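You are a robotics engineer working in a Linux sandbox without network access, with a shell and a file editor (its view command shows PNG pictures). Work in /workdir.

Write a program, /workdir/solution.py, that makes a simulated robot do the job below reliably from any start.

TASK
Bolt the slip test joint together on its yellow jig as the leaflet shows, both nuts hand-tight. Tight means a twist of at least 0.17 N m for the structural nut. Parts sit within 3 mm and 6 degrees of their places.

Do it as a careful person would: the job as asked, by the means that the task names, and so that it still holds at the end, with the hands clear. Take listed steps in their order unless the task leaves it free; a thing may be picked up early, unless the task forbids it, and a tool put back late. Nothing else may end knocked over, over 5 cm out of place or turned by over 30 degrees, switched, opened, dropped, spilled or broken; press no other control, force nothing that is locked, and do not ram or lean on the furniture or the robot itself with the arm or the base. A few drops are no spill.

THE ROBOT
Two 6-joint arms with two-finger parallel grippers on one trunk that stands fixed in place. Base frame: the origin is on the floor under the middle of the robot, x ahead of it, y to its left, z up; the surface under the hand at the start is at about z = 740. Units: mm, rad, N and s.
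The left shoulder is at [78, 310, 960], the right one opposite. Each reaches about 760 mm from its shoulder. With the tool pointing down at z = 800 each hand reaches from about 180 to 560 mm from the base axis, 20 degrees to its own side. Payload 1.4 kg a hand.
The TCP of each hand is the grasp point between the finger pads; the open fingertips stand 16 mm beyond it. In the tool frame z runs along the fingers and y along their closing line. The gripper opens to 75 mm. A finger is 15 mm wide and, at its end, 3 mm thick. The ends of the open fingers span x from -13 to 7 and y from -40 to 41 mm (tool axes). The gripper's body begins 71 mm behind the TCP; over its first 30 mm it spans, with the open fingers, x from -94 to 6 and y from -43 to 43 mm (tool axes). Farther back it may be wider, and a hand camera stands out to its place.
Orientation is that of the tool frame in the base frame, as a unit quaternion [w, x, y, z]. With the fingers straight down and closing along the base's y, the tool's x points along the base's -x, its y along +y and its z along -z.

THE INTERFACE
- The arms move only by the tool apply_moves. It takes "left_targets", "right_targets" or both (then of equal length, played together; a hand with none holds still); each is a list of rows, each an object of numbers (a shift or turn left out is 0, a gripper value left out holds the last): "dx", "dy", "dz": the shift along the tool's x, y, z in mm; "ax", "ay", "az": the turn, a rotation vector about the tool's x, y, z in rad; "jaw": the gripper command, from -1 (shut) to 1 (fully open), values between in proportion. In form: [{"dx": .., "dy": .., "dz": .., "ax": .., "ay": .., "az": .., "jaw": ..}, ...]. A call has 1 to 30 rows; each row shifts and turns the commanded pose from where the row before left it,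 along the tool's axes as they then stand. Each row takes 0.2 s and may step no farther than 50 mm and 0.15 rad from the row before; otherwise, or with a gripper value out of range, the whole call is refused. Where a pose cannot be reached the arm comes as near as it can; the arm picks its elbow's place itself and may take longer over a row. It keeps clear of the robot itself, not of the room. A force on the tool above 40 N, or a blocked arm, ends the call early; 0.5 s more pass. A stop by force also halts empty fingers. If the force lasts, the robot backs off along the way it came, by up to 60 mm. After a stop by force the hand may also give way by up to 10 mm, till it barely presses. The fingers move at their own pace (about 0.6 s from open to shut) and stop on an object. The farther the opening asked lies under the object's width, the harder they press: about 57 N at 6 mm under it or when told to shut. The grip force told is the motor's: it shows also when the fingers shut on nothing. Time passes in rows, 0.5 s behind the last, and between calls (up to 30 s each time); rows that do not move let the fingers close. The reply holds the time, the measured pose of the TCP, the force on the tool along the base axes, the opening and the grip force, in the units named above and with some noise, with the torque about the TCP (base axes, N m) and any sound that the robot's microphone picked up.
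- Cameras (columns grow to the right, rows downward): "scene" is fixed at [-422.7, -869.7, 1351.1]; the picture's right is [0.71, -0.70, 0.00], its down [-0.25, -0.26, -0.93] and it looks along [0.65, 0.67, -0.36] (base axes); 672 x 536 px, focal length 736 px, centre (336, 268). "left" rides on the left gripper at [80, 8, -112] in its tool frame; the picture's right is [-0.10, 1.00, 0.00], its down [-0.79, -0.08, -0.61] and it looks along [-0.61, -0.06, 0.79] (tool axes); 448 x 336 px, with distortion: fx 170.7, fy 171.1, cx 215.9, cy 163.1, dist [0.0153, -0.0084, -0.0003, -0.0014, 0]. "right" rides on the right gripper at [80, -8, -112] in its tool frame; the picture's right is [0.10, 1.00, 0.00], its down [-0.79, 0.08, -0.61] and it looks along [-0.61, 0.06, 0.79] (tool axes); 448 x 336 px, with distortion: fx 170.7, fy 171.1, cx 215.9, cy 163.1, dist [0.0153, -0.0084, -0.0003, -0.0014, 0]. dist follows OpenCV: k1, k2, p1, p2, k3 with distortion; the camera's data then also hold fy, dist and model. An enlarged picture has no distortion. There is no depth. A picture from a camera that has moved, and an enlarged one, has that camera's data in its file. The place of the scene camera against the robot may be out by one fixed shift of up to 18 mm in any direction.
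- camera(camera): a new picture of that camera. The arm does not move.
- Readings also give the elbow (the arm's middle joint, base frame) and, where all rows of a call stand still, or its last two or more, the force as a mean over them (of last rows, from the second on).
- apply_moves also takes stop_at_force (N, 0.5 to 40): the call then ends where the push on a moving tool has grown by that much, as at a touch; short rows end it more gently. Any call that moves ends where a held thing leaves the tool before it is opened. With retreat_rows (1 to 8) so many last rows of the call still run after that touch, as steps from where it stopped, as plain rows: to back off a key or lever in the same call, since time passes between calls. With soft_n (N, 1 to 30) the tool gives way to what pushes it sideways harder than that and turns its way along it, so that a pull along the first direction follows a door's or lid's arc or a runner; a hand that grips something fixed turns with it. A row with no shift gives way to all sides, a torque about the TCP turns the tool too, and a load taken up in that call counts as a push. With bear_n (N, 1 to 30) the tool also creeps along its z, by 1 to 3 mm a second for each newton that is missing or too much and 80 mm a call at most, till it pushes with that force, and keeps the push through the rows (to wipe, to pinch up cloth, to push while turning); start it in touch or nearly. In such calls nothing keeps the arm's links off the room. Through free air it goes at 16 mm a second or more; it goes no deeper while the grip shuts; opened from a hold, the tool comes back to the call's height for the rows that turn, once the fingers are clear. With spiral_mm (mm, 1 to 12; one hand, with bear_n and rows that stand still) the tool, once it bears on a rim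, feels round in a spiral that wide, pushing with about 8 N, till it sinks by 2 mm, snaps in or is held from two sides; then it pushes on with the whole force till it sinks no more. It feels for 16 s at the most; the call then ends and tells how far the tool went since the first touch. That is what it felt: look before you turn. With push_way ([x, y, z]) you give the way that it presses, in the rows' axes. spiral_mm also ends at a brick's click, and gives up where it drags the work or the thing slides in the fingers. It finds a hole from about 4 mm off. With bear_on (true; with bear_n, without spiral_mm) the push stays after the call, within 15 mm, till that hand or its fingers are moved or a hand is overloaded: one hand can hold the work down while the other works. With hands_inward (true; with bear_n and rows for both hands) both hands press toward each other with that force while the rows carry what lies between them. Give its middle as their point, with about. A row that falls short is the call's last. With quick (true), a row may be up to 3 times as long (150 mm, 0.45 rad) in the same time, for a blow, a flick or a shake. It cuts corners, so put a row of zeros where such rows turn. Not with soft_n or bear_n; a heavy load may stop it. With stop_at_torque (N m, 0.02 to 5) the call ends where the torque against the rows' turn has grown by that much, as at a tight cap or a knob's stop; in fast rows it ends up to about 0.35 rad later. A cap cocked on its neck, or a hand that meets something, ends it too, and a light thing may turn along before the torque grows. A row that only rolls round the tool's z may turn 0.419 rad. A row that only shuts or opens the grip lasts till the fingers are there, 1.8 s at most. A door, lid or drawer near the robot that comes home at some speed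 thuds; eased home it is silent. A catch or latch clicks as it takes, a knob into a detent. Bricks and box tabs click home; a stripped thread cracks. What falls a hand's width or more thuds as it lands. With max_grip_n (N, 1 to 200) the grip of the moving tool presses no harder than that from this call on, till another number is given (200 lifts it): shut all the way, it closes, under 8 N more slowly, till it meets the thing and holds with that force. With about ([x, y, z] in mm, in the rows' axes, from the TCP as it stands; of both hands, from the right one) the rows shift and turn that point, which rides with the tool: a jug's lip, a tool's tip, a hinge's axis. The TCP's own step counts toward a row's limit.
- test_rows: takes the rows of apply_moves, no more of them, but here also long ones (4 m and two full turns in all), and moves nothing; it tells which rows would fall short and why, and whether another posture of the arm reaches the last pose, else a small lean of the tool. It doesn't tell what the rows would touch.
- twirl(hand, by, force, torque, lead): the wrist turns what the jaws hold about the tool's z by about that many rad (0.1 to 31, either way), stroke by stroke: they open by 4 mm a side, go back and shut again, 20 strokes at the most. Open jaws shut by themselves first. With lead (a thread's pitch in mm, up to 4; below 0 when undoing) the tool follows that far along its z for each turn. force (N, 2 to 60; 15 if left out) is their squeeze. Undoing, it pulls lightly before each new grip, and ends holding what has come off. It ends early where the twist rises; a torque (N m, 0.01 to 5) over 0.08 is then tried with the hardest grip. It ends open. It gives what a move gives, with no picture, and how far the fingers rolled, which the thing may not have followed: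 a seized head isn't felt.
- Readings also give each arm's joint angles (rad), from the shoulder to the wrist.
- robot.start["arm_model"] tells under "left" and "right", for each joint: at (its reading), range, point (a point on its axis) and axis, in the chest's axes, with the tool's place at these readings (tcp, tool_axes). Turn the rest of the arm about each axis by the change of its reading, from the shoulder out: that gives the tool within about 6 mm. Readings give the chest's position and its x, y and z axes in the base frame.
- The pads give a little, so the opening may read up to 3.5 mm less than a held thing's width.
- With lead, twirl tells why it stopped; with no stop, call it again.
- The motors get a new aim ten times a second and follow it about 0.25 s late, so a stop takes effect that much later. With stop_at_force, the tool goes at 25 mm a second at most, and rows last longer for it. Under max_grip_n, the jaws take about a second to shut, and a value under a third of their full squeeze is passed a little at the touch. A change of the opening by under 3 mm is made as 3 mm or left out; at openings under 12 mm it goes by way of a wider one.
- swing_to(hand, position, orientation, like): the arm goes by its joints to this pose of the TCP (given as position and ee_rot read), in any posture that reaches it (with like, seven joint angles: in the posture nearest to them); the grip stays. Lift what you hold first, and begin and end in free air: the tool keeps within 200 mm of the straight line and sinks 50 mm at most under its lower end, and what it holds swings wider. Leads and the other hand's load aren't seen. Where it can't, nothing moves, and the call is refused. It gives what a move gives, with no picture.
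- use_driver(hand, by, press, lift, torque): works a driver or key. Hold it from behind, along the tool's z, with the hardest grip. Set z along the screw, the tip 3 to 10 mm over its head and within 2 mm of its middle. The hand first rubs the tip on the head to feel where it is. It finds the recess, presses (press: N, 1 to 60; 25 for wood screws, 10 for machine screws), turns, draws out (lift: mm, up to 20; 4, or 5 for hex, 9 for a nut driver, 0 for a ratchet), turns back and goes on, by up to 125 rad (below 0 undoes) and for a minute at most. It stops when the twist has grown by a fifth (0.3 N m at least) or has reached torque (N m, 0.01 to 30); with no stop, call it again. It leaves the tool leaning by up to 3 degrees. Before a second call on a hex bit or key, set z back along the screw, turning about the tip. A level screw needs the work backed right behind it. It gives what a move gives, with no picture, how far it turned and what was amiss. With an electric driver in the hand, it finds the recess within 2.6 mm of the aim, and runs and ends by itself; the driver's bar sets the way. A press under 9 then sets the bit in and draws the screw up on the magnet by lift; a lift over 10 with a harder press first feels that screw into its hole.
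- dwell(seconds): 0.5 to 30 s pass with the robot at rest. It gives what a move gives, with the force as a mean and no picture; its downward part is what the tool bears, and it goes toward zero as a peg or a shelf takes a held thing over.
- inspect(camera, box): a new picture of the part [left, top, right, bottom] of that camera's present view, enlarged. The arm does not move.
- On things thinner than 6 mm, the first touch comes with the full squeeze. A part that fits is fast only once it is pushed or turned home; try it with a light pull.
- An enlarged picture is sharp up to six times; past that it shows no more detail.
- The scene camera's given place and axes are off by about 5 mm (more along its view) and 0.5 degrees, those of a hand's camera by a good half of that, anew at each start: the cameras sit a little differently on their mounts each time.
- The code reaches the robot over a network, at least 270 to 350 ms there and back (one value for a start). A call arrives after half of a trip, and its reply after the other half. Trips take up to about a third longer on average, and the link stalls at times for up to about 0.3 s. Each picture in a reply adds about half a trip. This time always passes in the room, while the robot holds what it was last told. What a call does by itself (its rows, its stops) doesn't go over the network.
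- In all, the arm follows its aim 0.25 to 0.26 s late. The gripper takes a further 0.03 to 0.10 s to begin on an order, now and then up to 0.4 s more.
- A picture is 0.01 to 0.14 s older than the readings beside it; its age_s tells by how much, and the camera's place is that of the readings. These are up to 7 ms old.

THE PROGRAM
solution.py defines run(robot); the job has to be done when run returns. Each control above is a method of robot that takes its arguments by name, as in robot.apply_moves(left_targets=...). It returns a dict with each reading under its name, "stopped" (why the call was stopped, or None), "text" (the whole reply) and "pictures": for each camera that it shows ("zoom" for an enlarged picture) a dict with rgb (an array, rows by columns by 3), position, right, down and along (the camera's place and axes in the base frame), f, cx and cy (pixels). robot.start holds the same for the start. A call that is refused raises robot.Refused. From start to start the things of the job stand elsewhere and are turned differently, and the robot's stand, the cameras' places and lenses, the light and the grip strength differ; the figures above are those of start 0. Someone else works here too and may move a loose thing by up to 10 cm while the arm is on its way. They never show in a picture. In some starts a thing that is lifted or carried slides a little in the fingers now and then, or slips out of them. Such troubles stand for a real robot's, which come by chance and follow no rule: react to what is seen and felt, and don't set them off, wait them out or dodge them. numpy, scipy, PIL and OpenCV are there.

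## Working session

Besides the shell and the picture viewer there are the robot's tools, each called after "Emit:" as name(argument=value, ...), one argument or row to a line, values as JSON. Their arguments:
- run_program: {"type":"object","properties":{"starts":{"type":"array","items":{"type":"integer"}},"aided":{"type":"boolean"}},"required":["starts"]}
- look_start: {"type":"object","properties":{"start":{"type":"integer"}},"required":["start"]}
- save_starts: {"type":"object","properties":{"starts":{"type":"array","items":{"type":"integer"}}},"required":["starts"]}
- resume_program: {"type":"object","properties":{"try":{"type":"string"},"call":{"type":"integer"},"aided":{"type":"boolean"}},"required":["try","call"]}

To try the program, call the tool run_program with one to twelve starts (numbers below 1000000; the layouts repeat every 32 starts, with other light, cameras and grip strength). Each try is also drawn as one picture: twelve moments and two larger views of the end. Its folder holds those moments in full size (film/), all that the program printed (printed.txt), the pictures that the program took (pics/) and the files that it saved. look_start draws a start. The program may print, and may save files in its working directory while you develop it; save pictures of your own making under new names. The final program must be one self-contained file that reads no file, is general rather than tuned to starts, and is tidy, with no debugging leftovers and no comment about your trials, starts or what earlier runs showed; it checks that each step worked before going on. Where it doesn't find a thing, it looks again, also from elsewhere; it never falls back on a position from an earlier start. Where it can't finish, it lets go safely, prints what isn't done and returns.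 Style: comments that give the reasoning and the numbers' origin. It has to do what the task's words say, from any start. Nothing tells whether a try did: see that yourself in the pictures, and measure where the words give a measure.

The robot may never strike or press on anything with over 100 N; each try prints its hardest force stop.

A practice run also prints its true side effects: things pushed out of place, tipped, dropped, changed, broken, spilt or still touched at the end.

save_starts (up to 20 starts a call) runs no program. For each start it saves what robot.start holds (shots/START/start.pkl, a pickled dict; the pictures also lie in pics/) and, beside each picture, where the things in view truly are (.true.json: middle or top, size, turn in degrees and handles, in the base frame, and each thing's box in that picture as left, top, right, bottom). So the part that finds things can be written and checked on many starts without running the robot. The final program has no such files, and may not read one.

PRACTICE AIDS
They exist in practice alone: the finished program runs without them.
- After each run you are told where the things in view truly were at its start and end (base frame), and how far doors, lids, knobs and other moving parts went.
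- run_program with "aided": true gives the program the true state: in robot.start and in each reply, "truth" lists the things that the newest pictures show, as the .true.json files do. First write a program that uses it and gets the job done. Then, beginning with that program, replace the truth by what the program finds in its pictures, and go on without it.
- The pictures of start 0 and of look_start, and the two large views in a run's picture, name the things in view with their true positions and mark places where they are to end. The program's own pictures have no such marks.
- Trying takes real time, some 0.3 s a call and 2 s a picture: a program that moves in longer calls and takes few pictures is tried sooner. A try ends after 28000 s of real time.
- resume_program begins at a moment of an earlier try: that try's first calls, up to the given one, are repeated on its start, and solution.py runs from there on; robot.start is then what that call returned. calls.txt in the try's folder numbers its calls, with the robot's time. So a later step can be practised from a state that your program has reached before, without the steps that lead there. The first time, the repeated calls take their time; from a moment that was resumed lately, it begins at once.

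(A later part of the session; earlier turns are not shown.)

```bash
cd /workdir && cat src/c_vision.py src/e_belief.py
```

```text
# ---------------------------------------------------------------------------
# Pictures, and fitting shapes to their edges.
# ---------------------------------------------------------------------------

BINS = 8  # edge directions that are told apart in the coarse search
# Shares of a shape's edges that must show: to follow a thing, and to believe in a new one.
GOOD_FIT, SURE_FIT = 0.45, 0.6


class View:
    """A picture without distortion, with its camera's pose as the arm reads it."""

    def __init__(self, picture):
        axes = np.column_stack([picture[key] for key in ("right", "down", "along")])
        self.camera = pose(picture["position"], Rotation.from_matrix(axes).as_matrix())
        self.focal = np.array([picture["f"], picture.get("fy", picture["f"])], float)
        self.centre = np.array([picture["cx"], picture["cy"]], float) - 0.5
        rgb = np.ascontiguousarray(picture["rgb"], np.uint8)
        self.size = np.array(rgb.shape[1::-1])
        valid = np.ones(rgb.shape[:2], np.uint8)
        if "dist" in picture:
            K = np.array([[self.focal[0], 0, self.centre[0]], [0, self.focal[1], self.centre[1]], [0, 0, 1]])
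            maps = cv2.initUndistortRectifyMap(K, np.array(picture["dist"], float), None, K,
                                               tuple(map(int, self.size)), cv2.CV_32FC1)
            rgb = cv2.remap(rgb, *maps, cv2.INTER_CUBIC, borderMode=cv2.BORDER_REPLICATE)
            valid = cv2.remap(valid, *maps, cv2.INTER_NEAREST)
        else:
            # An enlarged picture is padded with black where the box has other proportions.
            valid[~rgb.any((1, 2))] = 0
            valid[:, ~rgb.any((0, 2))] = 0
        self.valid = cv2.erode(valid, np.ones((9, 9), np.uint8), borderValue=0) > 0
        self.rgb = rgb
        # The power lifts the faint edges on black parts toward those on bright ones.
        tone = cv2.GaussianBlur(255 * (rgb.astype(np.float32) / 255 + 0.03) ** 0.7, (0, 0), 0.7)
        self.slopes = [cv2.Scharr(tone, cv2.CV_32F, *order, scale=1 / 32) for order in ((1, 0), (0, 1))]
        steep = np.sqrt((self.slopes[0] ** 2 + self.slopes[1] ** 2).mean(2))
        # Most of a picture is flat, so its gentler slopes tell the grain.
        self.faint = 0.7 + 2.2 * np.percentile(steep[self.valid], 35)
        self.gaps, self.evidence = None, {}

    def pixels(self, points):
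        """Pixel places and depths of points in the base frame."""
        local = (points - self.camera[:3, 3]) @ self.camera[:3, :3]
        depth = np.maximum(local[..., 2:], 1e-3)
        return local[..., :2] / depth * self.focal + self.centre, local[..., 2]

    def cells(self, pixels):
        """Row and column of the nearest pixel, and whether that is a part of the picture."""
        column = np.clip(pixels[..., 0] + 0.5, 0, self.size[0] - 1).astype(int)
        row = np.clip(pixels[..., 1] + 0.5, 0, self.size[1] - 1).astype(int)
        return row, column, self.valid[row, column]

    def share(self, mask, points):
        """The share of some points that fall on a mask's pixels."""
        row, column, valid = self.cells(self.pixels(points)[0])
        return (mask[row, column] & valid).mean(-1)

    def edge_gaps(self):
        """For each direction and pixel, how far off the next edge of that direction is."""
        if self.gaps is None:
            gx, gy = self.slopes
            xx, yy, xy = (gx * gx).mean(2), (gy * gy).mean(2), (gx * gy).mean(2)
            angle = 0.5 * np.arctan2(2 * xy, xx - yy)
            steep = np.sqrt(xx + yy)
            dx, dy = (np.int16(30 * steep * part) for part in (np.cos(angle), np.sin(angle)))
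            edges = (cv2.Canny(dx, dy, 30 * self.faint, 60 * self.faint, L2gradient=True) > 0) & self.valid
            self.gaps = np.array([
                cv2.distanceTransform(np.uint8(~(edges & (np.abs(wrap(angle - k * np.pi / BINS, np.pi)) < 0.36))),
                                      cv2.DIST_L2, 3) for k in range(BINS)])
        return self.gaps

    def edge_evidence(self, blur):
        """Nearness to an edge of each direction, less what is usual round there: clutter counts nothing."""
        blur = round(2 * blur) / 2
        if blur not in self.evidence:
            near = np.exp(-0.5 * np.minimum(self.edge_gaps() / blur, 9) ** 2)
            usual = np.array([cv2.blur(layer, (int(20 * blur),) * 2) for layer in near])
            self.evidence[blur] = np.float32((near - usual) * self.valid)
        return self.evidence[blur]

    def edges_across(self, pixels, normals, reach):
        """Places (px along each normal) and strengths of the edges within reach of some pixels."""
        steps = np.arange(-np.ceil(reach) - 1, np.ceil(reach) + 1.1, 0.5)
        tangents = normals[:, ::-1] * [-1, 1]
        gx = gy = 0
        for aside in (-1.0, 1.0):
            where = np.float32((pixels + aside * tangents)[:, None] + steps[:, None] * normals[:, None])
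            gx, gy = (total + cv2.remap(slope, where, None, cv2.INTER_CUBIC, borderMode=cv2.BORDER_REPLICATE) / 2
                      for total, slope in zip((gx, gy), self.slopes))
        across = ((gx * normals[:, :1, None] + gy * normals[:, 1:, None]) ** 2).mean(2)
        steep = np.sqrt(across)
        before, here, after = steep[:, :-2], steep[:, 1:-1], steep[:, 2:]
        peak = (here > before) & (here >= after)
        places = steps[1:-1] + peak * 0.25 * (before - after) / np.minimum(before - 2 * here + after, -1e-6)
        aligned = (across / ((gx ** 2 + gy ** 2).mean(2) + 1e-6))[:, 1:-1]
        return places, peak * here * aligned ** 4


class Contour:
    """Those edge samples of some placed shapes that a view can see, a few pixels apart."""

    def __init__(self, view, bodies, cover=(), limit=700):
        self.view = view
        eye = view.camera[:3, 3]
        parts = []
        for shape, T in bodies:
            index, points = shape.outline(apply(inverse(T), eye))
            along = shape.edges[index, 3:6] * shape.edges[index, 13:]
            parts.append(np.c_[apply(T, points), along @ T[:3, :3].T])
        rows = np.vstack(parts)
        pixels, depth = view.pixels(rows[:, :3])
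        inside = view.cells(pixels)[2] & (depth > 15)
        rows, pixels = rows[inside], pixels[inside]
        lengths = np.linalg.norm(view.pixels(rows[:, :3] + rows[:, 3:6])[0] - pixels, axis=1)
        spacing = max(2.5, lengths.sum() / limit)
        chosen = np.diff(np.cumsum(np.minimum(lengths / spacing, 1)) // 1, prepend=0) > 0
        rows = rows[chosen]
        for shape, T in list(cover) + list(bodies):
            back = inverse(T)
            rows = rows[~shape.hides(apply(back, eye), apply(back, rows[:, :3]))]
        self.points, self.along = rows[:, :3], rows[:, 3:]
        pixels = view.pixels(self.points)[0]
        self.normals = unit(view.pixels(self.points + self.along)[0] - pixels)[:, ::-1] * [1, -1]

    def __len__(self):
        return len(self.points)

    def coarse_scores(self, turns, shifts, blur):
        """For many trial motions, how many samples then lie within about blur px of a fitting edge."""
        gaps = self.view.edge_gaps()
        points = self.points @ turns.transpose(0, 2, 1) + shifts[:, None]
        pixels = self.view.pixels(points)[0]
        along = self.view.pixels(points + self.along @ turns.transpose(0, 2, 1))[0] - pixels
        direction = np.round(np.arctan2(-along[..., 0], along[..., 1]) * BINS / np.pi).astype(int) % BINS
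        row, column, valid = self.view.cells(pixels)
        return np.where(valid, np.exp(-0.5 * np.minimum(gaps[direction, row, column] / blur, 9) ** 2), 0.25).sum(1)

    def shift_scores(self, shifts, blur):
        """For many shifts, the mean evidence of edges under the samples."""
        direction = np.round(np.arctan2(self.normals[:, 1], self.normals[:, 0]) * BINS / np.pi).astype(int) % BINS
        row, column, _ = self.view.cells(self.view.pixels(self.points + shifts[:, None])[0])
        return self.view.edge_evidence(blur)[direction, row, column].mean(1)

    def pull(self, motion, pivot, blur):
        """How each sample's pixel moves with the pose, how far off its edge is, and the trust in that."""
        view = self.view
        points = apply(motion, self.points)
        pixels, depth = view.pixels(points)
        places, strength = view.edges_across(pixels, self.normals, 2.5 * blur + 0.5)
        near = np.exp(-0.5 * (places / blur) ** 2)
        clear = strength ** 2 / (strength ** 2 + view.faint ** 2)
        share = near * clear * np.sqrt(strength)
        best = (np.arange(len(places)), share.argmax(1))
        # Beside a far stronger edge, a weak one is mostly the halo that sharpening leaves.
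        trust = (near * clear)[best] * np.minimum(1, 3 * strength[best] / (strength.max(1) + 1e-6))
        flat = (pixels - view.centre) / view.focal
        scaled = self.normals * view.focal
        by_shift = (np.c_[scaled, -(scaled * flat).sum(1)] / depth[:, None]) @ view.camera[:3, :3].T
        return np.c_[by_shift, np.cross(points - pivot, by_shift)], places[best], trust * view.cells(pixels)[2]


class Fit:
    """The motion that lays shapes on their edges, its covariance, and how well they then fit."""

    def __init__(self, motion, covariance, trust, surprise):
        self.motion, self.covariance = motion, covariance
        self.count = len(trust)
        self.quality = trust.mean() if self.count >= 8 else 0.0
        self.merit = self.quality - 0.004 * surprise
        # Of two poses of one thing, that which explains more edges is better, even if some of them are faint.
        self.evidence = self.count * (self.quality - 0.35)


def moved(bodies, motion):
    return [(shape, motion @ T) for shape, T in bodies]


def hunt(views, bodies, cover, pivot, prior, tries=500):
    """A few promising motions within the prior, by random search that narrows round the best."""
    random = np.random.default_rng(0)
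    contours = [c for c in (Contour(view, bodies, cover, 260) for view in views) if len(c)]
    if not contours:
        return []
    root = np.linalg.cholesky(prior)
    J = np.vstack([c.pull(np.eye(4), pivot, 0.5)[0] for c in contours]) @ root
    scatter = np.sqrt((J ** 2).sum(1).mean())
    if scatter < 1.5:
        return []
    count = sum(map(len, contours))
    # Directions that hardly show in the pictures may be searched in longer steps.
    values, vectors = np.linalg.eigh(J.T @ J / len(J))
    trials = random.normal(size=(3 * tries, 6)) * 1.3
    for blur in np.geomspace(max(scatter / 3, 1.5), 1.2, 5):
        steps = trials @ root.T
        turns = rotation(steps[:, 3:])
        shifts = pivot + steps[:, :3] - turns @ pivot
        score = sum(c.coarse_scores(turns, shifts, blur) for c in contours) / count
        score -= 0.004 * (trials ** 2).sum(1)
        best = []
        for i in np.argsort(-score)[:120]:
            if all(np.sqrt((((trials[i] - b) @ vectors) ** 2) @ values) > blur for b in best):
                best.append(trials[i])
                if len(best) == 8:
                    break
        stride = np.minimum(0.5 * blur / np.sqrt(np.maximum(values, 1e-9)), 0.6)
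        children = np.repeat(best, tries // len(best), 0)
        trials = np.vstack([best, children + random.normal(size=children.shape) * stride @ vectors.T])
    return [twist(root @ b, pivot) for b in best[:3]]


def settle(views, bodies, cover, pivot, prior, motion, blurs):
    """Gauss-Newton on the distances to the nearest edges, within an ever narrower band."""
    stiffness = np.linalg.inv(prior)
    information, trust = stiffness, np.zeros(0)
    for band in blurs:
        contours = [c for c in (Contour(view, moved(bodies, motion), cover) for view in views) if len(c)]
        if not contours:
            break
        extra = np.eye(4)
        for blur in band:
            centre = apply(extra @ motion, pivot)
            J, off, trust = map(np.concatenate, zip(*(c.pull(extra, centre, blur) for c in contours)))
            # Neighbouring samples err together, so each counts as if good to 1.5 px only.
            weight = trust / max(1.5, blur) ** 2
            information = J.T @ (J * weight[:, None]) + stiffness
            step = np.linalg.solve(information, J.T @ (weight * off) - stiffness @ untwist(extra @ motion, pivot))
            extra = twist(step, centre) @ extra
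        motion = extra @ motion
    step = untwist(motion, pivot)
    return Fit(motion, np.linalg.inv(information), trust, step @ stiffness @ step)


def fit(views, bodies, cover, pivot, prior):
    """Moves the bodies together, about the pivot and within the prior, onto their edges."""
    starts = [np.eye(4)] + hunt(views, bodies, cover, pivot, prior)
    rough = max((settle(views, bodies, cover, pivot, prior, motion, [(3, 2.5, 2, 1.5), (1.2,)]) for motion in starts),
                key=lambda result: result.evidence + result.count * (result.merit - result.quality))
    return settle(views, bodies, cover, pivot, prior, rough.motion, [(1.5, 1.2, 1.0, 1.0)])

# ---------------------------------------------------------------------------
# One Kalman filter holds the errors of both arms and the places of all things.
# A picture tells where a thing is against a camera, and so corrects both.
# ---------------------------------------------------------------------------

class Belief:
    def __init__(self):
        self.mean, self.covariance = np.zeros(0), np.zeros((0, 0))

    def add(self, covariance):
        """Takes in new unknowns, and returns their place in the state."""
        start = len(self.mean)
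        self.mean = np.r_[self.mean, np.zeros(len(covariance))]
        self.covariance = block_diag(self.covariance, covariance)
        return slice(start, len(self.mean))

    def fade(self, block, keep, fresh):
        """Keeps a share of what is known of some unknowns, and adds a fresh doubt."""
        self.mean[block] *= keep
        self.covariance[block] *= keep
        self.covariance[:, block] *= keep
        self.covariance[block, block] += fresh

    def learn(self, H, prior, step, posterior):
        """Takes in that H @ state, of which prior was the covariance, has turned out step off."""
        gain = np.linalg.solve(prior, H @ self.covariance).T
        self.mean += gain @ step
        self.covariance -= gain @ (prior - posterior) @ gain.T


def lever(offset):
    """Restates a twist about a pivot that lies at an offset from its own."""
    return np.block([[np.eye(3), np.cross(np.eye(3), offset).T], [np.zeros((3, 3)), np.eye(3)]])


class Thing:
    """A part or fixture. A part that is fitted on the jig goes along with that."""

    def __init__(self, belief):
        self.belief = belief
        self.block = belief.add(np.eye(6))
        self.kind = self.origin = self.base = None
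        self.failed = []  # tool poses in which the fingers didn't get hold of it

    def put(self, T, doubt, base=None):
        self.base = base
        self.origin = inverse(base.pose) @ T if base else T
        self.loosen(doubt, 0)

    def loosen(self, doubt, keep=1):
        # No picture tells how a round thing is turned, so that is left as it was first taken.
        shows = np.r_[np.ones(5), self.kind.alike <= 6]
        self.belief.fade(self.block, keep, doubt * np.outer(shows, shows))

    @property
    def pose(self):
        T = self.base.pose @ self.origin if self.base else self.origin
        return twist(self.belief.mean[self.block], T[:3, 3]) @ T

    @property
    def body(self):
        return self.kind.shape, self.pose

    @property
    def corners(self):
        return apply(self.pose, self.kind.corners)

    @property
    def middle(self):
        return apply(self.pose, self.kind.middle)

    def sensitivity(self):
        """How the pose, as a twist about its origin, depends on the filter's state."""
        H = np.zeros((6, len(self.belief.mean)))
        H[:, self.block] = np.eye(6)
        if self.base:
            H[:, self.base.block] = lever(self.pose[:3, 3] - self.base.pose[:3, 3])
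        return H
```

```bash
cd /workdir && cat src/f_arm.py
```

```text
# ---------------------------------------------------------------------------
# An arm with its hand and camera. Callers give and get true poses; what the
# motors read, and what they are told so as to read that, stays in here.
# ---------------------------------------------------------------------------

FULLY_OPEN = 75.0
ROW_KEYS = ("dx", "dy", "dz", "ax", "ay", "az")
# The readings are off by some degrees but only some millimetres. That is taken as an offset of each
# joint (rad) that leaves the TCP right at a usual posture, a bending under weight (rad per N m), small
# shifts and turns of the arm and of the camera, and a loss of reach (mm) as the elbow straightens.
OFFSETS = np.array([0.2, 0.2, 0.2, 1.8, 1.6, 2.4]) * DEG
BENDING = np.array([0.0, 0.03, 0.03, 0.8, 1.0, 0.6]) * DEG
MOUNTS = np.r_[1.5, 1.5, 1.5, np.full(6, 0.55 * DEG)]
SHORTFALL, SHORTFALL_BENDS = np.array([8.0, 4.0]), np.array([0.3, 0.8])
BACKLASH = np.array([0.1, 0.01, 0.01, 0.01, 0.05, 0.02]) * DEG  # by which each link trails its motor
# What that leaves is a smooth function of the posture, taken as a sum of random waves,
# and a little play that holds only near the present posture.
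WAVES = np.random.default_rng(1).normal(size=(50, 6)) / 0.8
RIPPLE = np.array([1.3, 1.3, 1.3, 0.12 * DEG, 0.12 * DEG, 0.12 * DEG])
PLAY = spread(0.75, 0.75, 0.6, 0.14, 0.14, 0.14)
LONGEST_LEAD = np.array([12, 12, 12, 0.06, 0.06, 0.06])
# How a held part may have moved since the last look: hardly, a little, or far. The pads fix it along their
# closing line, but it may shift and swing between them (tool axes), and slide down (mm) under its weight.
SLIPS = ((spread(0.5, 0.3, 0.5, 0.7, 1.2, 0.7), 0.3), (spread(2, 0.7, 2, 1.5, 4, 1.5), 3),
         (spread(3, 1, 3, 3, 12, 3), 12))


class Halted(Exception):
    """A move ended early: by force or twist, or as the load slipped out."""


class OutOfReach(Halted):
    """The arm came only as near as it could."""


def straight(start, goal):
    """Poses along a straight line with an even turn."""
    turn = rotvec(goal[:3, :3] @ start[:3, :3].T)
    share = np.linspace(0, 1, 12)[:, None]
    return poses(start[:3, 3] + share * (goal[:3, 3] - start[:3, 3]), rotation(share * turn) @ start[:3, :3])


def turned(T, angle, axis):
    """Poses turned about the upright through a point."""
    return twist(np.r_[0, 0, 0, angle * UP], axis) @ T


def arc(start, goal, angle, axis):
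    """Poses from one to another by way of a turn about the upright through a point."""
    line = straight(start, turned(goal, -angle, axis))
    return np.array([turned(T, share * angle, axis) for share, T in zip(np.linspace(0, 1, len(line)), line)])


def size_of(miss):
    """A twist in mm: its turn as at 30 mm from the TCP, and its height, which matters less, by a third."""
    return np.linalg.norm(miss * [1, 1, 1 / 3, 30, 30, 30])


class Arm:
    def __init__(self, robot, side, belief):
        self.robot, self.side, self.belief = robot, side, belief
        self.chain = Chain(robot.start, side)
        self.posture, self.slack = np.zeros(6), np.zeros(6)
        self.note(robot.start)
        self.aim = self.read
        self.lead = np.zeros(6)  # how far the aim must lead the reading, against sag and friction
        self.wide = View(robot.start["pictures"][side])
        self.stated_mount = self.mount = inverse(self.read) @ self.wide.camera
        self.mount_doubt = spread(3, 3, 4, 0.01, 0.01, 0.01)
        usual = self.chain.joints(pose([400, np.sign(self.chain.base[1]) * 200, 800], DOWN))[0]
        self.usual_shift = self.chain.jacobian(usual) * np.repeat([1, 0], 3)[:, None]
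        sigmas = np.r_[OFFSETS, BENDING, MOUNTS, SHORTFALL, np.tile(RIPPLE, 2 * len(WAVES))]
        self.errors = belief.add(np.diag(sigmas ** 2))
        self.play, self.play_posture = belief.add(PLAY), self.posture
        # The kind of part in the fingers, its pose in the tool frame, and its width between them.
        self.held = self.in_hand = self.width = None

    def note(self, reply):
        w, x, y, z = reply[self.side + "_ee_rot"]
        self.note_pose(pose(reply[self.side + "_position"], Rotation.from_quat([x, y, z, w]).as_matrix()))
        self.opening = float(reply[self.side + "_gripper_width"])
        self.force, self.torque = (np.array(reply[self.side + key], float) for key in ("_contact_force", "_torque"))

    def note_pose(self, read):
        q = self.chain.joints(read)[0]
        self.read, self.posture, self.slack = read, q, self.slack_at(q)

    # -- from readings to true poses ------------------------------------------------------------

    def slack_at(self, q):
        return np.clip(self.slack + q - self.posture, -BACKLASH, BACKLASH)

    def nearness(self, q):
        apart = np.linalg.norm(q - self.play_posture)
        return np.exp(-(apart / 0.4) ** 2) * np.interp(apart, (0.003, 0.02), (1, 0.85))

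    def sensitivity(self, read):
        """How the true tool pose, as a twist about the TCP, depends on the filter's state."""
        q = self.chain.joints(read)[0]
        J, points = self.chain.jacobian(q), self.chain.forward(q)[1]
        torques = self.chain.weight_torques(q, self.held.mass if self.held else 0.0)
        outward = np.r_[unit(points[3] - points[1]), 0, 0, 0]
        # The loss of reach is capped, so that each true pose has one reading.
        shortfall = np.exp(-max(q[2] - STRAIGHT_ELBOW, 0.38) / SHORTFALL_BENDS)
        waves = np.r_[np.cos(WAVES @ q), np.sin(WAVES @ q)] / np.sqrt(len(WAVES))
        H = np.zeros((6, len(self.belief.mean)))
        H[:, self.errors] = np.c_[J - self.usual_shift, J * torques, np.eye(6), np.eye(6, 3, -3) @ read[:3, :3],
                                  np.outer(outward, shortfall), np.kron(waves, np.eye(6))]
        H[:, self.play] = self.nearness(q) * np.eye(6)
        return H

    def corrected(self, read):
        q = self.chain.joints(read)[0]
        error = self.sensitivity(read) @ self.belief.mean - self.chain.jacobian(q) @ self.slack_at(q)
        return twist(error, read[:3, 3]) @ read

    def as_read(self, T):
        read = T
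        for _ in range(3):
            read = read @ inverse(self.corrected(read)) @ T
        return read

    @property
    def pose(self):
        return self.corrected(self.read)

    def margin(self, T):
        """The joints' margin (rad) at true poses."""
        offsets = self.belief.mean[self.errors][:6]
        return self.chain.joints(poses(T[..., :3, 3] + self.usual_shift[:3] @ offsets, T[..., :3, :3]), offsets)[1]

    @property
    def wanted(self):
        """The true pose that the arm is told to hold."""
        return self.corrected(twist(-self.lead, self.aim[:3, 3]) @ self.aim)

    # -- moving ---------------------------------------------------------------------------------

    def send(self, aims, opening=None, **options):
        """Plays one row for each aim."""
        for first in range(0, len(aims), 30):
            chain = [self.aim] + list(aims[first:first + 30])
            steps = [inverse(a) @ b for a, b in zip(chain, chain[1:])]
            rows = [dict(zip(ROW_KEYS, map(float, [*step[:3, 3], *rotvec(step)]))) for step in steps]
            if opening is not None:
                rows[0]["jaw"] = float(np.clip(2 * opening / FULLY_OPEN - 1, -1, 1))
            reply = self.robot.apply_moves(**{self.side + "_targets": rows}, **options)
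            self.note(reply)
            self.aim = chain[-1]
            reason = reply["stopped"] or next((key for key in reply if "out of reach" in key), None)
            if reason:
                dbg("  HALTED", reason, self.force, self.torque)  #dbg
                # A stop sets the aim to the reading. Out of reach, the arm keeps the nearest aim that it has.
                self.aim = self.read if reply["stopped"] else shifted(self.read, self.lead[:3])
                raise Halted(reason) if reply["stopped"] else OutOfReach(reason)

    def aim_for(self, T):
        read = self.as_read(T)
        return self.chain.within_reach(twist(self.lead, read[:3, 3]) @ read)

    def follow(self, path, pace=1.0, opening=None, **options):
        """Goes along true poses. At full pace a row is 30 mm or 0.1 rad, less at both ends."""
        aims = np.array([self.aim] + [self.aim_for(T) for T in path[1:]])
        turns = Rotation.from_matrix(aims[:, :3, :3])
        effort = np.hypot(np.linalg.norm(np.diff(aims[:, :3, 3], axis=0), axis=1) / 30,
                          (turns[1:] * turns[:-1].inv()).magnitude() / 0.1) / pace
        effort = np.r_[0, np.cumsum(effort + 1e-6)]
        count = int(np.ceil(effort[-1])) + (2 if effort[-1] > 2 else 0)
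        strides = np.minimum(np.minimum(np.arange(count) + 1, count - np.arange(count)), 3)
        marks = np.minimum(np.cumsum(strides) / strides.sum(), 1) * effort[-1]
        places = np.column_stack([np.interp(marks, effort, aims[:, k, 3]) for k in range(3)])
        self.send(poses(places, Slerp(effort, turns)(marks).as_matrix()), opening, **options)

    def glide(self, *goals, pace=1.0, **options):
        """Goes straight from one true pose to the next."""
        ends = [self.wanted, *goals]
        self.follow(np.concatenate([ends[:1]] + [straight(a, b)[1:] for a, b in zip(ends, goals)]), pace, **options)

    def miss(self, goal):
        now = self.pose
        return untwist(goal @ inverse(now), now[:3, 3])

    def trim(self, gain=0.7):
        """Friction and sag leave the hand some millimetres off its aim; the next aims make up for that.

        Each stop also scatters by most of a millimetre, so one alone isn't fully trusted.
        """
        trail = untwist(self.aim @ inverse(self.read), self.read[:3, 3])
        self.lead = np.clip(self.lead + gain * (trail - self.lead), -LONGEST_LEAD, LONGEST_LEAD)

    def set_opening(self, opening):
        place = self.aim[:3, 3]
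        try:
            self.send([self.aim], opening)
        except OutOfReach:
            # A hand that its load turns 3 degrees off its aim counts as out of reach, yet the fingers do move.
            self.aim = pose(place, self.read[:3, :3])

    def twist_about(self, axis):
        """The torque (N m) on the hand about the upright through a point."""
        return (self.torque + np.cross(self.pose[:3, 3] - axis, self.force) / 1000)[2]

    def has_slipped(self):
        """Whether the fingers have closed on nothing. A hexagon may turn from its corners to its flats, 4 mm less."""
        return self.opening < self.width - 7.5

    # -- seeing ---------------------------------------------------------------------------------

    def bodies(self, tool):
        return [(fingers_cover(self.opening), tool)] + ([(self.held.shape, tool @ self.in_hand)] if self.held else [])

    def photo(self, box=None):
        if box is None:
            picture = self.robot.camera(camera=self.side)["pictures"][self.side]
        else:
            picture = self.robot.inspect(camera=self.side, box=[float(v) for v in box])["pictures"]["zoom"]
        view = View(picture)
        view.read = view.camera @ inverse(self.stated_mount)
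        self.note_pose(view.read)
        keep = self.nearness(self.posture)
        self.belief.fade(self.play, keep, (1 - keep ** 2) * PLAY)
        self.play_posture = self.posture
        return self.place(view)

    def place(self, view):
        """Puts a view's camera where it is now believed to have been."""
        view.tool = self.corrected(view.read)
        view.camera = view.tool @ self.mount
        return view

    def close_up(self, points, border=6):
        """An enlarged picture round some points, at most six times, in the proportions of the whole."""
        self.wide.camera = self.pose @ self.mount
        size = self.wide.size
        pixels = np.clip(self.wide.pixels(points)[0], 0, size)
        share = np.clip(((np.ptp(pixels, axis=0) + 2 * border) / size).max(), 1 / 6, 0.99)
        half = size * share / 2
        middle = np.clip((pixels.min(0) + pixels.max(0)) / 2, half + 0.5, size - half - 0.5)
        return self.photo([*(middle - half), *(middle + half)])

    def find_fingers(self):
        """The camera sits some millimetres off its stated place; the open fingers show by how much."""
        tips = np.vstack([finger_rings(self.opening, side)[:2, 0] for side in (1, -1)])
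        view = self.close_up(apply(self.pose, tips), 12)
        view.camera = self.mount
        result = fit([view], [(fingers_shape(self.opening), np.eye(4))], [], np.zeros(3), self.mount_doubt)
        if result.quality > 0.4:
            self.mount, self.mount_doubt = inverse(result.motion) @ self.mount, result.covariance
        return result.quality > 0.4

    def find_held(self, view, cover):
        """Fits the held part. A greater slip is believed only where it fits clearly better."""
        tool = self.place(view).tool
        T, pivot = tool @ self.in_hand, apply(tool, [0, 0, 10])
        turn = block_diag(tool[:3, :3], tool[:3, :3])
        spin = np.r_[0, 0, 0, T[:3, 2]] * (4 * DEG if self.held.alike == 6 else 0)
        cover = cover + [(fingers_cover(self.opening), tool)]
        # So near the camera blur hardly matters, but a nut's chamfers make it look smaller than it is.
        noise = self.held.range_doubt(view, T) * (1 if self.held is NUT else 0.1)
        needed = 0
        for (shift, slide), content in zip(SLIPS, (0.8, 0.55, 0)):
            doubt = turn @ shift @ turn.T + spread(0, 0, slide, 0, 0, 0) + np.outer(spin, spin)
            result = fit([view], [(self.held.shape, T)], cover, pivot, doubt + noise)
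            better = result.quality > GOOD_FIT and result.count > 25 and result.evidence > needed
            dbg("   held q", result.quality, "n", result.count, deg6(untwist(inverse(tool) @ result.motion @ tool, np.array([0, 0, 10.]))), "slide", slide, "*" * int(better))  #dbg
            if better:
                step = doubt @ np.linalg.solve(doubt + noise, untwist(result.motion, pivot))
                self.in_hand = inverse(tool) @ twist(step, pivot) @ T
                needed = result.evidence + 0.07 * result.count
            if needed and result.quality > content:
                break
        return needed > 0
```

```bash
cd /workdir && cat src/h_plan.py; cat rec.py; cat dev.py; cat t50.py; cat off.py
```

```text
# ---------------------------------------------------------------------------
# Choosing grasps. Most places are too far for a hand that points straight down,
# so every heading and tilt is weighed by its reach and by the room round it.
# ---------------------------------------------------------------------------

LEAST_MARGIN = 0.01  # rad
TILTS = np.r_[-30:30:10, 30:45:5, 45:67:3] * DEG
ROUND = np.arange(0, 360, 10) * DEG
ENDWISE = (np.pi / 2, -np.pi / 2)
CAMERA = np.array([80.0, 0.0, -112.0])
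PAD = np.array([(x, 0, z) for x in np.linspace(-7.5, 6.5, 15) for z in np.linspace(-10, 16, 27)])


def hand_points(opening):
    """Points on the fingertips, on the rest of the fingers, and on the hand with its camera and wrist."""
    def fingers(levels, count):
        rings = [[np.interp(-z, -FINGER[:, 0], finger_rings(opening, side)[:, k, axis]) for axis in range(3)]
                 for side in (1, -1) for z in levels for k in range(4)]
        rings = np.reshape(rings, (-1, 4, 3))
        return np.linspace(rings[:, :2], rings[:, [3, 2]], count).reshape(-1, 3)

    def grid(xs, ys, zs):
        return np.array([(x, y, z) for x in xs for y in ys for z in zs], float)

    camera = grid((-13, 13), (-21, 0, 21), (-13, 0, 13)) @ about(1, -38 * DEG).T + [86, 0, -120]
    return (fingers((16, 12, 8, 3, -3), 3), fingers((-11, -20, -30, -42, -56, -71), 5),
            np.vstack([grid(range(-94, 7, 20), (-43, -21, 0, 21, 43), (-71, -101)), camera,
                       grid((10, 30, 50), (-10, 10), (-120, -135)),
                       grid((-84, -44, -4), (-40, 0, 40), (-165, -205))]))


class Grip:
    """Ways to hold a part across one of its widths: tool poses in the part's frame, each with a cost.

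    The hand may come askew by some pairs of a turn and a lean (degrees): the fingers
    then line the part up as they close.
    """

    def __init__(self, kind, width, opening, ways, turns=(), leans=()):
        self.width, self.opening = width, opening
        self.skews = np.array([(a, b) for a in (0, *turns, *np.negative(turns))
                               for b in (0, *leans, *np.negative(leans))]) * DEG
        # Only the pads may touch the part.
        shut, fingers, edges = np.vstack(hand_points(width)), fingers_shape(width), kind.shape.edges[::3, :3]
        ways = [(T, cost) for T, cost in ways if not kind.shape.contains(apply(T, shut), 0.5).any()
                and not (kind is BOLT and fingers.contains(apply(inverse(T), edges)).any())]
        self.tools = np.array([T for T, _ in ways])
        self.costs = np.array([cost for _, cost in ways])


def rim_way(heading, tilt, thickness, corner, cost=0.0, along=0.0):
    """The pads' middle on the sides of a flat part, with their lowest corner at a height over its underside.

    It costs more as the camera nears the plane of the part's top, since it then can't tell how the part leans.
    """
    R = hand_turn(heading, tilt)
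    pad = PAD @ R.T
    height = corner - pad[:, 2].min()
    touch = pad[np.abs(pad[:, 2] + height - thickness / 2) <= thickness / 2].mean(0)
    T = pose([-touch[0], along - touch[1], height], R)
    return T, cost + (14 / max(apply(T, CAMERA)[2] - thickness, 4)) ** 3


def axis_grasp(heading, tilt, height, depth):
    """A point of the pads, so deep beyond the TCP, on a bolt's axis."""
    return pose([0, 0, height], hand_turn(heading, tilt)) @ pose([0, 0, -depth])


def plate_grips(kind, thickness, corners):
    """With the fingers wide, so that they may come askew, or else narrow for a plate that lies close to another."""
    def ways(extra):
        return [rim_way(heading, tilt, thickness, corner, extra + cost + (along / 22) ** 2, along)
                for heading in ENDWISE for tilt in TILTS for along in (0, 15, -15, 30, -30) for corner, cost in corners]

    return [Grip(kind, 50, 74, ways(0), (7, 14, 21)), Grip(kind, 50, 59, ways(2), (6,))]


def lying_ways(heights, depth=11.5):
    return [(axis_grasp(heading, tilt * DEG, height, depth), 0) for heading in ENDWISE
            for tilt in range(-180, 180, 4) for height in heights]


# The hand's height is good to about 2 mm, so thin parts are taken with the pads' corner below them
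# where there is room. The shallower grasps serve on a flat surface, or at the end of the arm's reach.
NUT_GRIP = Grip(NUT, 24, 44, [rim_way(heading, tilt, 13, 3) for heading in ROUND[::6] for tilt in TILTS[:-2]],
                (8, 16, 24))
GRIPS = {
    WASHER: [Grip(WASHER, 30, 50, [rim_way(heading, tilt, 4, corner, cost) for heading in ROUND
                                   for tilt in TILTS[:-4] for corner, cost in ((-3.5, 0), (0, 3))])],
    NUT: [NUT_GRIP],
    COVER: plate_grips(COVER, 6, ((-3, 0), (0.5, 2))),
    PULL: plate_grips(PULL, 10, ((-1, 0), (1.5, 0.5))),
    BOLT: [Grip(BOLT, 16, 32, [(axis_grasp(heading, tilt, height, depth), cost) for heading in ROUND for tilt in TILTS
                               for height, depth, cost in ((32, 4, 0), (43, 6, 0.4), (50, 10, 2), (52, 13, 5))], (4,))],
}
LYING_GRIPS = {
    BOLT: [Grip(BOLT, 16, 32, lying_ways((24, 34, 44)), (10, 20), (10,)),
           Grip(BOLT, 27.7, 42, lying_ways((5,)), (10, 20), (10, 20))],
    NUT: [Grip(NUT, 27.7, 44, lying_ways((6.5,), 9), (10, 20), (10,))],
}
# From how high over its seat a part may be let go, where the fingers have no room lower down.
DROPS = {WASHER: 6, NUT: 0, COVER: 5, PULL: 3, BOLT: 3}


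def grips_at(kind, T):
    return LYING_GRIPS.get(kind, GRIPS[kind]) if T[2, 2] < 0.5 else GRIPS[kind]


def hover(tools):
    """Where the hand takes its first look at a grasp: above it and, if tilted, a little short of it."""
    return poses(tools[..., :3, 3] + 60 * UP - tools[..., :3, 2] * [35, 35, 0], tools[..., :3, :3])


def room(ground, tools, opening, spare=0):
    """How far (mm) the hand could sink from each of some poses, with so much to spare at its sides."""
    least = np.full(len(tools), np.inf)
    for points, reach, gap in zip(hand_points(opening), (2, 4, 6), (0, 3, 4)):
        world = np.float32(points) @ np.float32(tools[:, :3, :3]).transpose(0, 2, 1) + np.float32(tools[:, None, :3, 3])
        least = np.minimum(least, (world[..., 2] - ground.under(world, reach + spare)).min(1) - gap)
    return least


def strain(arm, ground, tools, opening, rise=0.0):
    """The cost of some tool poses that may be raised by so much; endless where they can't be had."""
    cost = np.full(len(tools), np.inf)
    index = np.flatnonzero((np.abs(tools[:, 2, 1]) < 0.4) & (tools[:, 2, 2] < -0.35))
    margin = np.minimum(arm.margin(tools[index]), arm.margin(hover(tools[index])))
    index, margin = index[margin > LEAST_MARGIN], margin[margin > LEAST_MARGIN]
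    # The surfaces' heights are known to a millimetre, and a fingertip may brush them.
    lack = -room(ground, tools[index], opening) - 1
    index, margin, lack = index[lack <= rise], margin[lack <= rise], lack[lack <= rise]
    cramped = room(ground, tools[index], opening, 4) < -np.maximum(lack, 0) - 2
    # Beyond 40 degrees or so the camera sees flat parts too nearly edge on.
    cost[index] = (0.3 / margin) ** 2 + cramped + ((tilt_of(tools[index]) - 20 * DEG) / (35 * DEG)) ** 2
    return cost


def skewed(tools, skew):
    """Tool poses turned about the upright, and leant sideways, at the fingertips."""
    tips = tools[..., :3, 3] + 11 * tools[..., :3, 2]
    R = about(2, skew[0]) @ rotation(skew[1] * unit(np.cross(tools[..., :3, 1], UP) + 1e-9)) @ tools[..., :3, :3]
    return poses(tips - 11 * R[..., 2], R)


def taking(arm, ground, grip, part):
    """For each way to hold a part, the cost of taking it where it is, and the skew that this needs."""
    tools = part.pose @ grip.tools
    costs = np.array([strain(arm, ground, skewed(tools, skew), grip.opening) + skew @ skew / (15 * DEG) ** 2
                      for skew in grip.skews])
    for failed in part.failed:
        # What has failed once is likely to fail again, and so is all that is much like it.
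        apart = np.linalg.norm((tools - failed) * [3, 3, 3, 1 / 12], axis=(1, 2))
        costs += 3 * np.exp(-apart ** 2)
    return costs.min(0) + grip.costs, grip.skews[costs.argmin(0)]


def stroking(arm, ground, tools, axis):
    """The cost and the angle of the best clockwise stroke, of up to half a turn, from each of some tool poses."""
    angles = np.arange(0, 181, 15) * DEG
    costs = [strain(arm, ground, turned(tools, -angle, axis), NUT_GRIP.opening) for angle in angles]
    # A stroke is as hard as its hardest pose, and a short one needs more fresh grips.
    costs, angles = np.maximum.accumulate(costs)[2:] + 8 / angles[2:, None], angles[2:]
    return costs.min(0), angles[costs.argmin(0)]


def leaving(arm, ground, kind, T, grasps, width):
    """For some ways to hold a part, the cost of leaving it at a pose, and the turn about its axis for that."""
    turns = poses(np.zeros(3), about(2, ROUND if kind is NUT else ROUND[::36 // kind.alike]))
    opening = NUT_GRIP.opening if kind is NUT else width + 10
    costs = np.array([strain(arm, ground, T @ turn @ grasps, opening, DROPS[kind]) for turn in turns])
    if kind is NUT:
        # It has to be turned by a flat before it is let go.
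        costs = np.max([np.roll(costs, step, 0) for step in range(7)], 0)
    return costs.min(0), turns[costs.argmin(0)]


class Move:
    """One arm takes a part in one way, for its seat or else for a stop on the mat."""

    def __init__(self, cost, part, arm, grip, way, skew, stop=None):
        self.cost, self.part, self.arm, self.grip, self.skew, self.stop = cost, part, arm, grip, skew, stop
        self.grasp = grip.tools[way]

    @property
    def tool(self):
        return skewed(self.part.pose @ self.grasp, self.skew)


class Planner:
    """Ways to get a part of some kind to a seat, at once or by way of a stop on the mat."""

    def __init__(self, arms, ground, kind, seat, jig):
        self.arms, self.ground, self.kind, self.seat, self.jig = arms, ground, kind, seat, jig
        self.fittings = {}

    def fitting(self, arm, grip):
        """For each way to hold the part, the cost of fitting it. That takes a steadier hand than picking it up."""
        if (arm, grip) not in self.fittings:
            cost = 1.5 * leaving(arm, self.ground, self.kind, self.seat, grip.tools, grip.width)[0]
            # A bolt that is held far from the side swings in the fingers as its head meets the pocket's rim.
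            swing = (self.kind is BOLT) * np.interp(tilt_of(grip.tools), (48 * DEG, 58 * DEG), (0, 6))
            self.fittings[arm, grip] = cost + swing
        return self.fittings[arm, grip]

    def stops(self):
        """Poses on the mat in front of the jig at which the part would lie free, each with the cost from there on."""
        kind, ground = self.kind, self.ground
        patch = np.mgrid[-70:71:10, -70:71:10, :1].reshape(3, -1).T
        places = [place for place in apply(self.jig.pose, [(x, y, 2) for x in (-210, -150) for y in (-80, 0, 80)])
                  if ground.under(place + patch, 6).max() < TABLE + 4]
        for place, stance in ((place, stance) for place in places for stance in kind.stances):
            stops, rests = [pose(place, yaw) @ stance for yaw in ROUND[::6]], []
            for stop in stops[:max(6 // kind.alike, 1) if stance[2, 2] > 0.5 else 6]:
                costs = [strain(arm, ground, stop @ grip.tools, grip.opening) + grip.costs + self.fitting(arm, grip)
                         for arm in self.arms for grip in grips_at(kind, stop)]
                # A stop from which the seat can't be reached still beats leaving the part where it is.
                rests.append(min(200, *map(np.min, costs)))
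            yield from zip(stops, cycle(rests))

    def first_move(self, parts):
        """The first move of the easiest way for any of some parts, or None."""
        first = {(part, arm, grip): taking(arm, self.ground, grip, part)
                 for part in parts for arm in self.arms for grip in grips_at(self.kind, part.pose)}
        first = {key: value for key, value in first.items() if np.isfinite(value[0]).any()}

        def moves(stop=None, rest=0.0):
            for (part, arm, grip), (cost, skews) in first.items():
                if stop is None:
                    total = cost + self.fitting(arm, grip)
                else:
                    # Each new grasp is one more chance to go wrong.
                    total = cost + strain(arm, self.ground, stop @ grip.tools, grip.width + 10) + 2.6 + rest
                way = total.argmin()
                yield Move(total[way], part, arm, grip, way, skews[way], stop)

        options = list(moves())
        if options and min(move.cost for move in options) > 6:
            for stop, rest in self.stops():
                options += moves(stop, rest)
        return min((move for move in options if np.isfinite(move.cost)), key=lambda move: move.cost, default=None)


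HOOK_OPENING = 40.0  # both fingers then fit between the rack's rails


def hook(arms, ground, part):
    """For a plate out of easy reach: a cost, an arm, and a tool pose (in the plate's frame) behind its far side."""
    away = 0.0 if part.pose[0, 0] > 0 else np.pi
    top = part.kind.corners[:, 2].max()
    tools = []
    for tilt in TILTS[TILTS > 0]:
        R = hand_turn(0, tilt)
        for corner in (-2, 1):
            # The finger's sloping front edge passes the plate's upper edge by 5 mm.
            place = np.array([30 + (top - corner) * np.tan(tilt), 0, corner]) - R @ [6.5, 0, 16]
            tools.append(pose(turn=away) @ pose(place, R))
    tools = np.array(tools)
    costs = np.array([strain(arm, ground, part.pose @ tools, HOOK_OPENING) for arm in arms])
    which, way = np.unravel_index(costs.argmin(), costs.shape)
    return costs.min(), arms[which], tools[way]
# ---- recording wrapper (development only)
import pickle as _pk, time as _tm, traceback as _tb, os as _os
_RESUME=None
class _Rec:
    def __init__(s,robot):
        s._r=robot;s.start=robot.start;s.Refused=robot.Refused;s.t=0.;s.truth=[];s.n0=0
        if _RESUME:
            s.ck=_pk.load(open(_RESUME,'rb'));s.start=s.ck['start'];s.n0=s.ck['call']
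            for p in s.start['pictures'].values(): p['rgb']=np.full((336,448,3),99,np.uint8)
        s.log=[('start',{},s._slim(s.start))]
    def _slim(s,r):
        r=dict(r)
        if 'pictures' in r: r['pictures']={k:{a:b for a,b in p.items() if a!='rgb'} for k,p in r['pictures'].items()}
        return r
    def __getattr__(s,name):
        f=getattr(s._r,name)
        def call(**kw):
            r=f(**kw);s.log.append((name,kw,s._slim(r)));s.t=r.get('time_s',s.t)
            if r.get('pictures'): s.truth=r.get('truth',[])
            return r
        return call
_LOGF=None;_R=None
def dbg(*a):
    _LOGF.write('%3d %6.1f '%(_R.n0+len(_R.log)-1,_R.t)+' '.join(str(np.round(x,2).tolist()) if isinstance(x,(np.ndarray,float)) else str(x) for x in a)+'\n');_LOGF.flush()
def deg6(v): return np.round(np.asarray(v)/[1,1,1,DEG,DEG,DEG],1)
def chi(r): H,P,s,C=r.lesson;return float(np.sqrt(s@np.linalg.solve(P,s)))
def tru(kind,arm):
    c=[t for t in _R.truth if kind.name in t['name'] and 'board' not in t['name'] and 'centre' in t]
    if not c: return ''
    t=min(c,key=lambda t:np.linalg.norm(t['centre']-arm.pose[:3,3]));return 'TRUE %s y%s t%s'%([int(v) for v in t['centre']],int(t['yaw']),t.get('tilt'))
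_run=run
def run(robot):
    global _LOGF,_R
    _LOGF=open('dbg.txt','w');_R=_Rec(robot);t=_tm.time();c=_tm.process_time()
    try: _run(_R)
    finally:
        dbg('end; real %.0f s, cpu %.0f s'%(_tm.time()-t,_tm.process_time()-c));_pk.dump(_R.log,open('rec.pkl','wb'))
def ht(T): return '%d/%d'%(np.degrees(np.arctan2(-T[0,1],T[1,1])),-np.degrees(np.arcsin(T[2,0])))
_KINDS={k.name:k for k in (JIG,TRAY,RACK,TUB,LEAFLET,BOLT,WASHER,NUT,COVER,PULL)}
def checkpoint(job):
    S=job.scene;al=S.things+S.spares;ix=lambda t:None if t is None else al.index(t);n=_R.n0+len(_R.log)-1
    d=dict(mean=S.belief.mean,cov=np.float64(S.belief.covariance),n=len(S.things),things=[(t.kind.name,t.block,t.origin,ix(t.base)) for t in al],call=n,
           fitted={SEATS.index(s):ix(t) for s,t in job.fitted.items()},out=job.out and job.out.side,jig=ix(job.jig),
           arms=[{k:v for k,v in a.__dict__.items() if k not in('robot','belief','chain','wide','held')} for a in job.arms],start=_R.log[0][2])
    dbg('CHECKPOINT',len(job.fitted))
    if len(job.fitted) in (0,5,10): _pk.dump(d,open('ck%d.pkl'%len(job.fitted),'wb'))
def restore(job):
    if not _RESUME: return
    d=_R.ck;S=job.scene;al=[Thing(S.belief) for _ in d['things']];S.belief.mean,S.belief.covariance=d['mean'],d['cov']
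    for t,(k,b,o,base) in zip(al,d['things']): t.kind,t.block,t.origin,t.base=_KINDS[k],b,o,None if base is None else al[base]
    S.things,S.spares=al[:d['n']],al[d['n']:];job.fitted={SEATS[k]:al[v] for k,v in d['fitted'].items()};job.jig=al[d['jig']]
    for a,v in zip(job.arms,d['arms']): a.__dict__.update(v)
    job.out=next((a for a in job.arms if a.side==d['out']),None);job.checked=list(job.arms);job.survey=lambda:None
import json,glob,pickle,os,sys,time
from PIL import Image
for _f in sorted(glob.glob('/workdir/src/[a-z]_*.py')): exec(compile(open(_f).read(),_f,'exec'))
np.set_printoptions(suppress=True,linewidth=200,precision=2)
def load(path):
    p=json.load(open(path[:-4]+'.json'));p['rgb']=np.array(Image.open(path).convert('RGB'));return p
def draw(view,bodies,cover=(),s=2,col=(255,0,255),img=None,limit=1500):
    if img is None: img=cv2.resize(view.rgb,None,fx=s,fy=s,interpolation=cv2.INTER_CUBIC)
    c=Contour(view,bodies,cover,limit)
    if len(c):
        for u in view.pixels(c.points)[0]: cv2.circle(img,(int(((u[0]+.5)*s-.5)*16),int(((u[1]+.5)*s-.5)*16)),10,col,-1,cv2.LINE_AA,4)
    return img
def sheet(imgs,cols,out='v/a.png'):
    h=max(i.shape[0] for i in imgs);w=max(i.shape[1] for i in imgs);rows=(len(imgs)+cols-1)//cols
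    M=np.zeros((h*rows,w*cols,3),np.uint8)
    for k,i in enumerate(imgs): M[k//cols*h:k//cols*h+i.shape[0],k%cols*w:k%cols*w+i.shape[1]]=i
    Image.fromarray(M).save('/workdir/'+out)
VERB=[False]
def dbg(*a):
    if VERB[0]: print(' '.join(str(np.round(x,2).tolist()) if isinstance(x,(np.ndarray,float)) else str(x) for x in a))
def deg6(v): return np.round(np.asarray(v)/[1,1,1,DEG,DEG,DEG],1)
def chi(r): H,P,s,C=r.lesson;return float(np.sqrt(s@np.linalg.solve(P,s)))
def run_log(d):
    """the calls of a try; picture calls get r['file']"""
    L=pickle.load(open(d+'/rec.pkl','rb'));fs=[f for f in sorted(glob.glob(d+'/pics/*.png'),key=lambda f:int(os.path.basename(f).split('_')[0])) if '/000_' not in f]
    pc=[r for n,kw,r in L[1:] if n in('camera','inspect')]
    for r,f in zip(pc,fs[len(fs)-len(pc):]): r['file']=f
    return L
def read_of(r,side):
    w,x,y,z=r[side+'_ee_rot'];return pose(r[side+'_position'],Rotation.from_quat([x,y,z,w]).as_matrix())
from dev import *
L=run_log(sys.argv[1]);ims=[load(L[int(k)][2]['file'])['rgb'] for k in sys.argv[3:]]
sheet(ims,int(sys.argv[2]));print([i.shape for i in ims])
"""offline harness on run 009"""
from dev import *
from truth import truth
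class FR:
    def __init__(s,d):
        s.log=pickle.load(open(d+'/rec.pkl','rb'));s.start=s.log[0][2]
        for k in s.start['pictures']: s.start['pictures'][k]['rgb']=load(f'{d}/pics/000_{k}.png')['rgb']
        s.next=None
    def camera(s,camera): return {'pictures':{camera:load(s.next)}}
    def inspect(s,camera,box): return {'pictures':{'zoom':load(s.next)}}
def setup(st,run='009'):
    d=f'runs/{run}_start{st}';r=FR(d);B=Belief()
    fs=[f for f in sorted(glob.glob(d+'/pics/*.png')) if '/000_' not in f]
    arms={};files={}
    for side,part in(('right',fs[:13]),('left',fs[13:])):
        A=Arm(r,side,B);r.next=part[0];A.find_fingers();arms[side]=A;files[side]=part[1:]
    return r,B,arms,files
def shot(r,A,f):
    r.next=f;return A.photo(None if 'zoom' not in f else [0,0,1,1])
STARTS=(0,2,24,1,16,7,28,3,15,23,26,10)
```

```bash
cd /workdir && ls runs/021_start1008/pics | wc -l; ls runs/021_start1008/pics | head -60 | tr '\n' ' '; echo; head -60 runs/021_start1008/calls.txt | awk '{printf "%s:%s:%s  ", $1,$2,$4}'; echo; cat runs/021_start1008/pics/$(ls runs/021_start1008/pics | sed -n 13p) | head -c 600; echo; ls runs/021_start1011/pics | wc -l; awk '$2>440 && $2<620 {printf "%s:%s:%s  ", $1,$2,$4}' runs/021_start1011/calls.txt; cat mont.py
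```

```text
654
000_left.json 000_left.png 000_right.json 000_right.png 000_scene.json 000_scene.png 002_zoom.json 002_zoom.png 003_right.json 003_right.png 007_right.json 007_right.png 008_zoom.json 008_zoom.png 010_zoom.json 010_zoom.png 012_zoom.json 012_zoom.png 015_right.json 015_right.png 016_zoom.json 016_zoom.png 017_zoom.json 017_zoom.png 019_zoom.json 019_zoom.png 022_right.json 022_right.png 023_zoom.json 023_zoom.png 024_zoom.json 024_zoom.png 026_zoom.json 026_zoom.png 031_zoom.json 031_zoom.png 032_left.json 032_left.png 033_zoom.json 033_zoom.png 035_zoom.json 035_zoom.png 037_zoom.json 037_zoom.png 040_left.json 040_left.png 041_zoom.json 041_zoom.png 042_zoom.json 042_zoom.png 044_zoom.json 044_zoom.png 048_right.json 048_right.png 049_zoom.json 049_zoom.png 050_zoom.json 050_zoom.png 052_zoom.json 052_zoom.png 
1:4.3:apply_moves  2:4.7:inspect  3:5.5:camera  4:13.4:apply_moves  5:13.7:camera  6:18.7:inspect  7:25.6:inspect  8:30.4:inspect  9:37.1:apply_moves  10:37.5:camera  11:38.3:inspect  12:44.4:inspect  13:47.2:inspect  14:57.4:apply_moves  15:57.7:camera  16:59.9:inspect  17:67.2:inspect  18:72.6:inspect  19:83.1:apply_moves  20:85.4:apply_moves  21:85.7:inspect  22:86.5:camera  23:88.3:inspect  24:96.3:inspect  25:99.5:inspect  26:103.8:apply_moves  27:104.2:camera  28:105.0:inspect  29:111.8:inspect  30:115.8:inspect  31:120.8:apply_moves  32:124.2:apply_moves  33:124.6:camera  34:125.2:inspect  35:130.2:inspect  36:133.8:inspect  37:150.0:apply_moves  38:150.3:camera  39:151.0:inspect  40:155.3:inspect  41:157.7:inspect  42:173.5:apply_moves  43:173.8:camera  44:174.5:inspect  45:177.2:inspect  46:179.3:inspect  47:191.1:apply_moves  48:191.4:camera  49:192.1:inspect  50:194.5:inspect  51:195.9:inspect  52:209.2:apply_moves  53:209.5:camera  54:210.2:inspect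  55:215.0:inspect  56:218.1:inspect  57:233.3:apply_moves  58:233.6:camera  59:234.2:inspect  60:236.0:inspect  
{"position": [297.4, -274.4, 1041.6], "right": [-0.0913, 0.9953, -0.0298], "down": [0.6363, 0.0814, 0.7671], "along": [0.766, 0.051, -0.6408], "f": 381.7, "cx": 223.1, "cy": 359.5, "age_s": 0.034}
1120
237:441.2:apply_moves  238:441.6:inspect  239:450.6:apply_moves  240:456.4:apply_moves  241:456.8:camera  242:457.7:inspect  243:460.4:apply_moves  244:460.8:inspect  245:462.9:apply_moves  246:463.3:inspect  247:466.1:apply_moves  248:468.6:apply_moves  249:469.0:inspect  250:473.1:apply_moves  251:473.5:camera  252:476.4:apply_moves  253:476.7:inspect  254:478.5:apply_moves  255:479.7:apply_moves  256:482.1:apply_moves  257:482.5:inspect  258:489.6:apply_moves  259:496.6:apply_moves  260:497.0:camera  261:497.7:inspect  262:500.5:apply_moves  263:500.8:inspect  264:503.0:apply_moves  265:503.4:inspect  266:506.0:apply_moves  267:508.6:apply_moves  268:509.0:inspect  269:512.5:apply_moves  270:512.9:camera  271:513.6:inspect  272:515.5:apply_moves  273:516.7:apply_moves  274:517.9:apply_moves  275:524.9:apply_moves  276:529.9:apply_moves  277:530.2:camera  278:531.3:inspect  279:533.2:inspect  280:535.5:inspect  281:541.9:apply_moves  282:542.2:camera  283:543.3:inspect  284:545.3:inspect  285:547.0:inspect  286:553.4:apply_moves  287:553.7:camera  288:554.9:inspect  289:557.0:inspect  290:559.0:inspect  291:566.5:apply_moves  292:566.9:camera  293:567.9:inspect  294:570.1:inspect  295:571.7:inspect  296:581.3:apply_moves  297:581.7:camera  298:582.4:inspect  299:584.3:inspect  300:586.1:inspect  301:594.7:apply_moves  302:595.0:camera  303:595.7:inspect  304:598.2:inspect  305:600.7:inspect  306:609.1:apply_moves  307:609.5:camera  308:610.2:inspect  309:612.3:inspect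  310:614.5:inspect  import sys
from PIL import Image
def mont(files,out,cols,scale=1.0):
    ims=[Image.open(f).convert('RGB') for f in files]
    w=max(i.width for i in ims);h=max(i.height for i in ims)
    w=int(w*scale);h=int(h*scale)
    rows=(len(ims)+cols-1)//cols
    M=Image.new('RGB',(w*cols,h*rows))
    for k,i in enumerate(ims):
        M.paste(i.resize((int(i.width*scale),int(i.height*scale)),Image.LANCZOS),((k%cols)*w,(k//cols)*h))
    M.save(out)
if __name__=='__main__':
    mont(sys.argv[4:],sys.argv[1],int(sys.argv[2]),float(sys.argv[3]))
```

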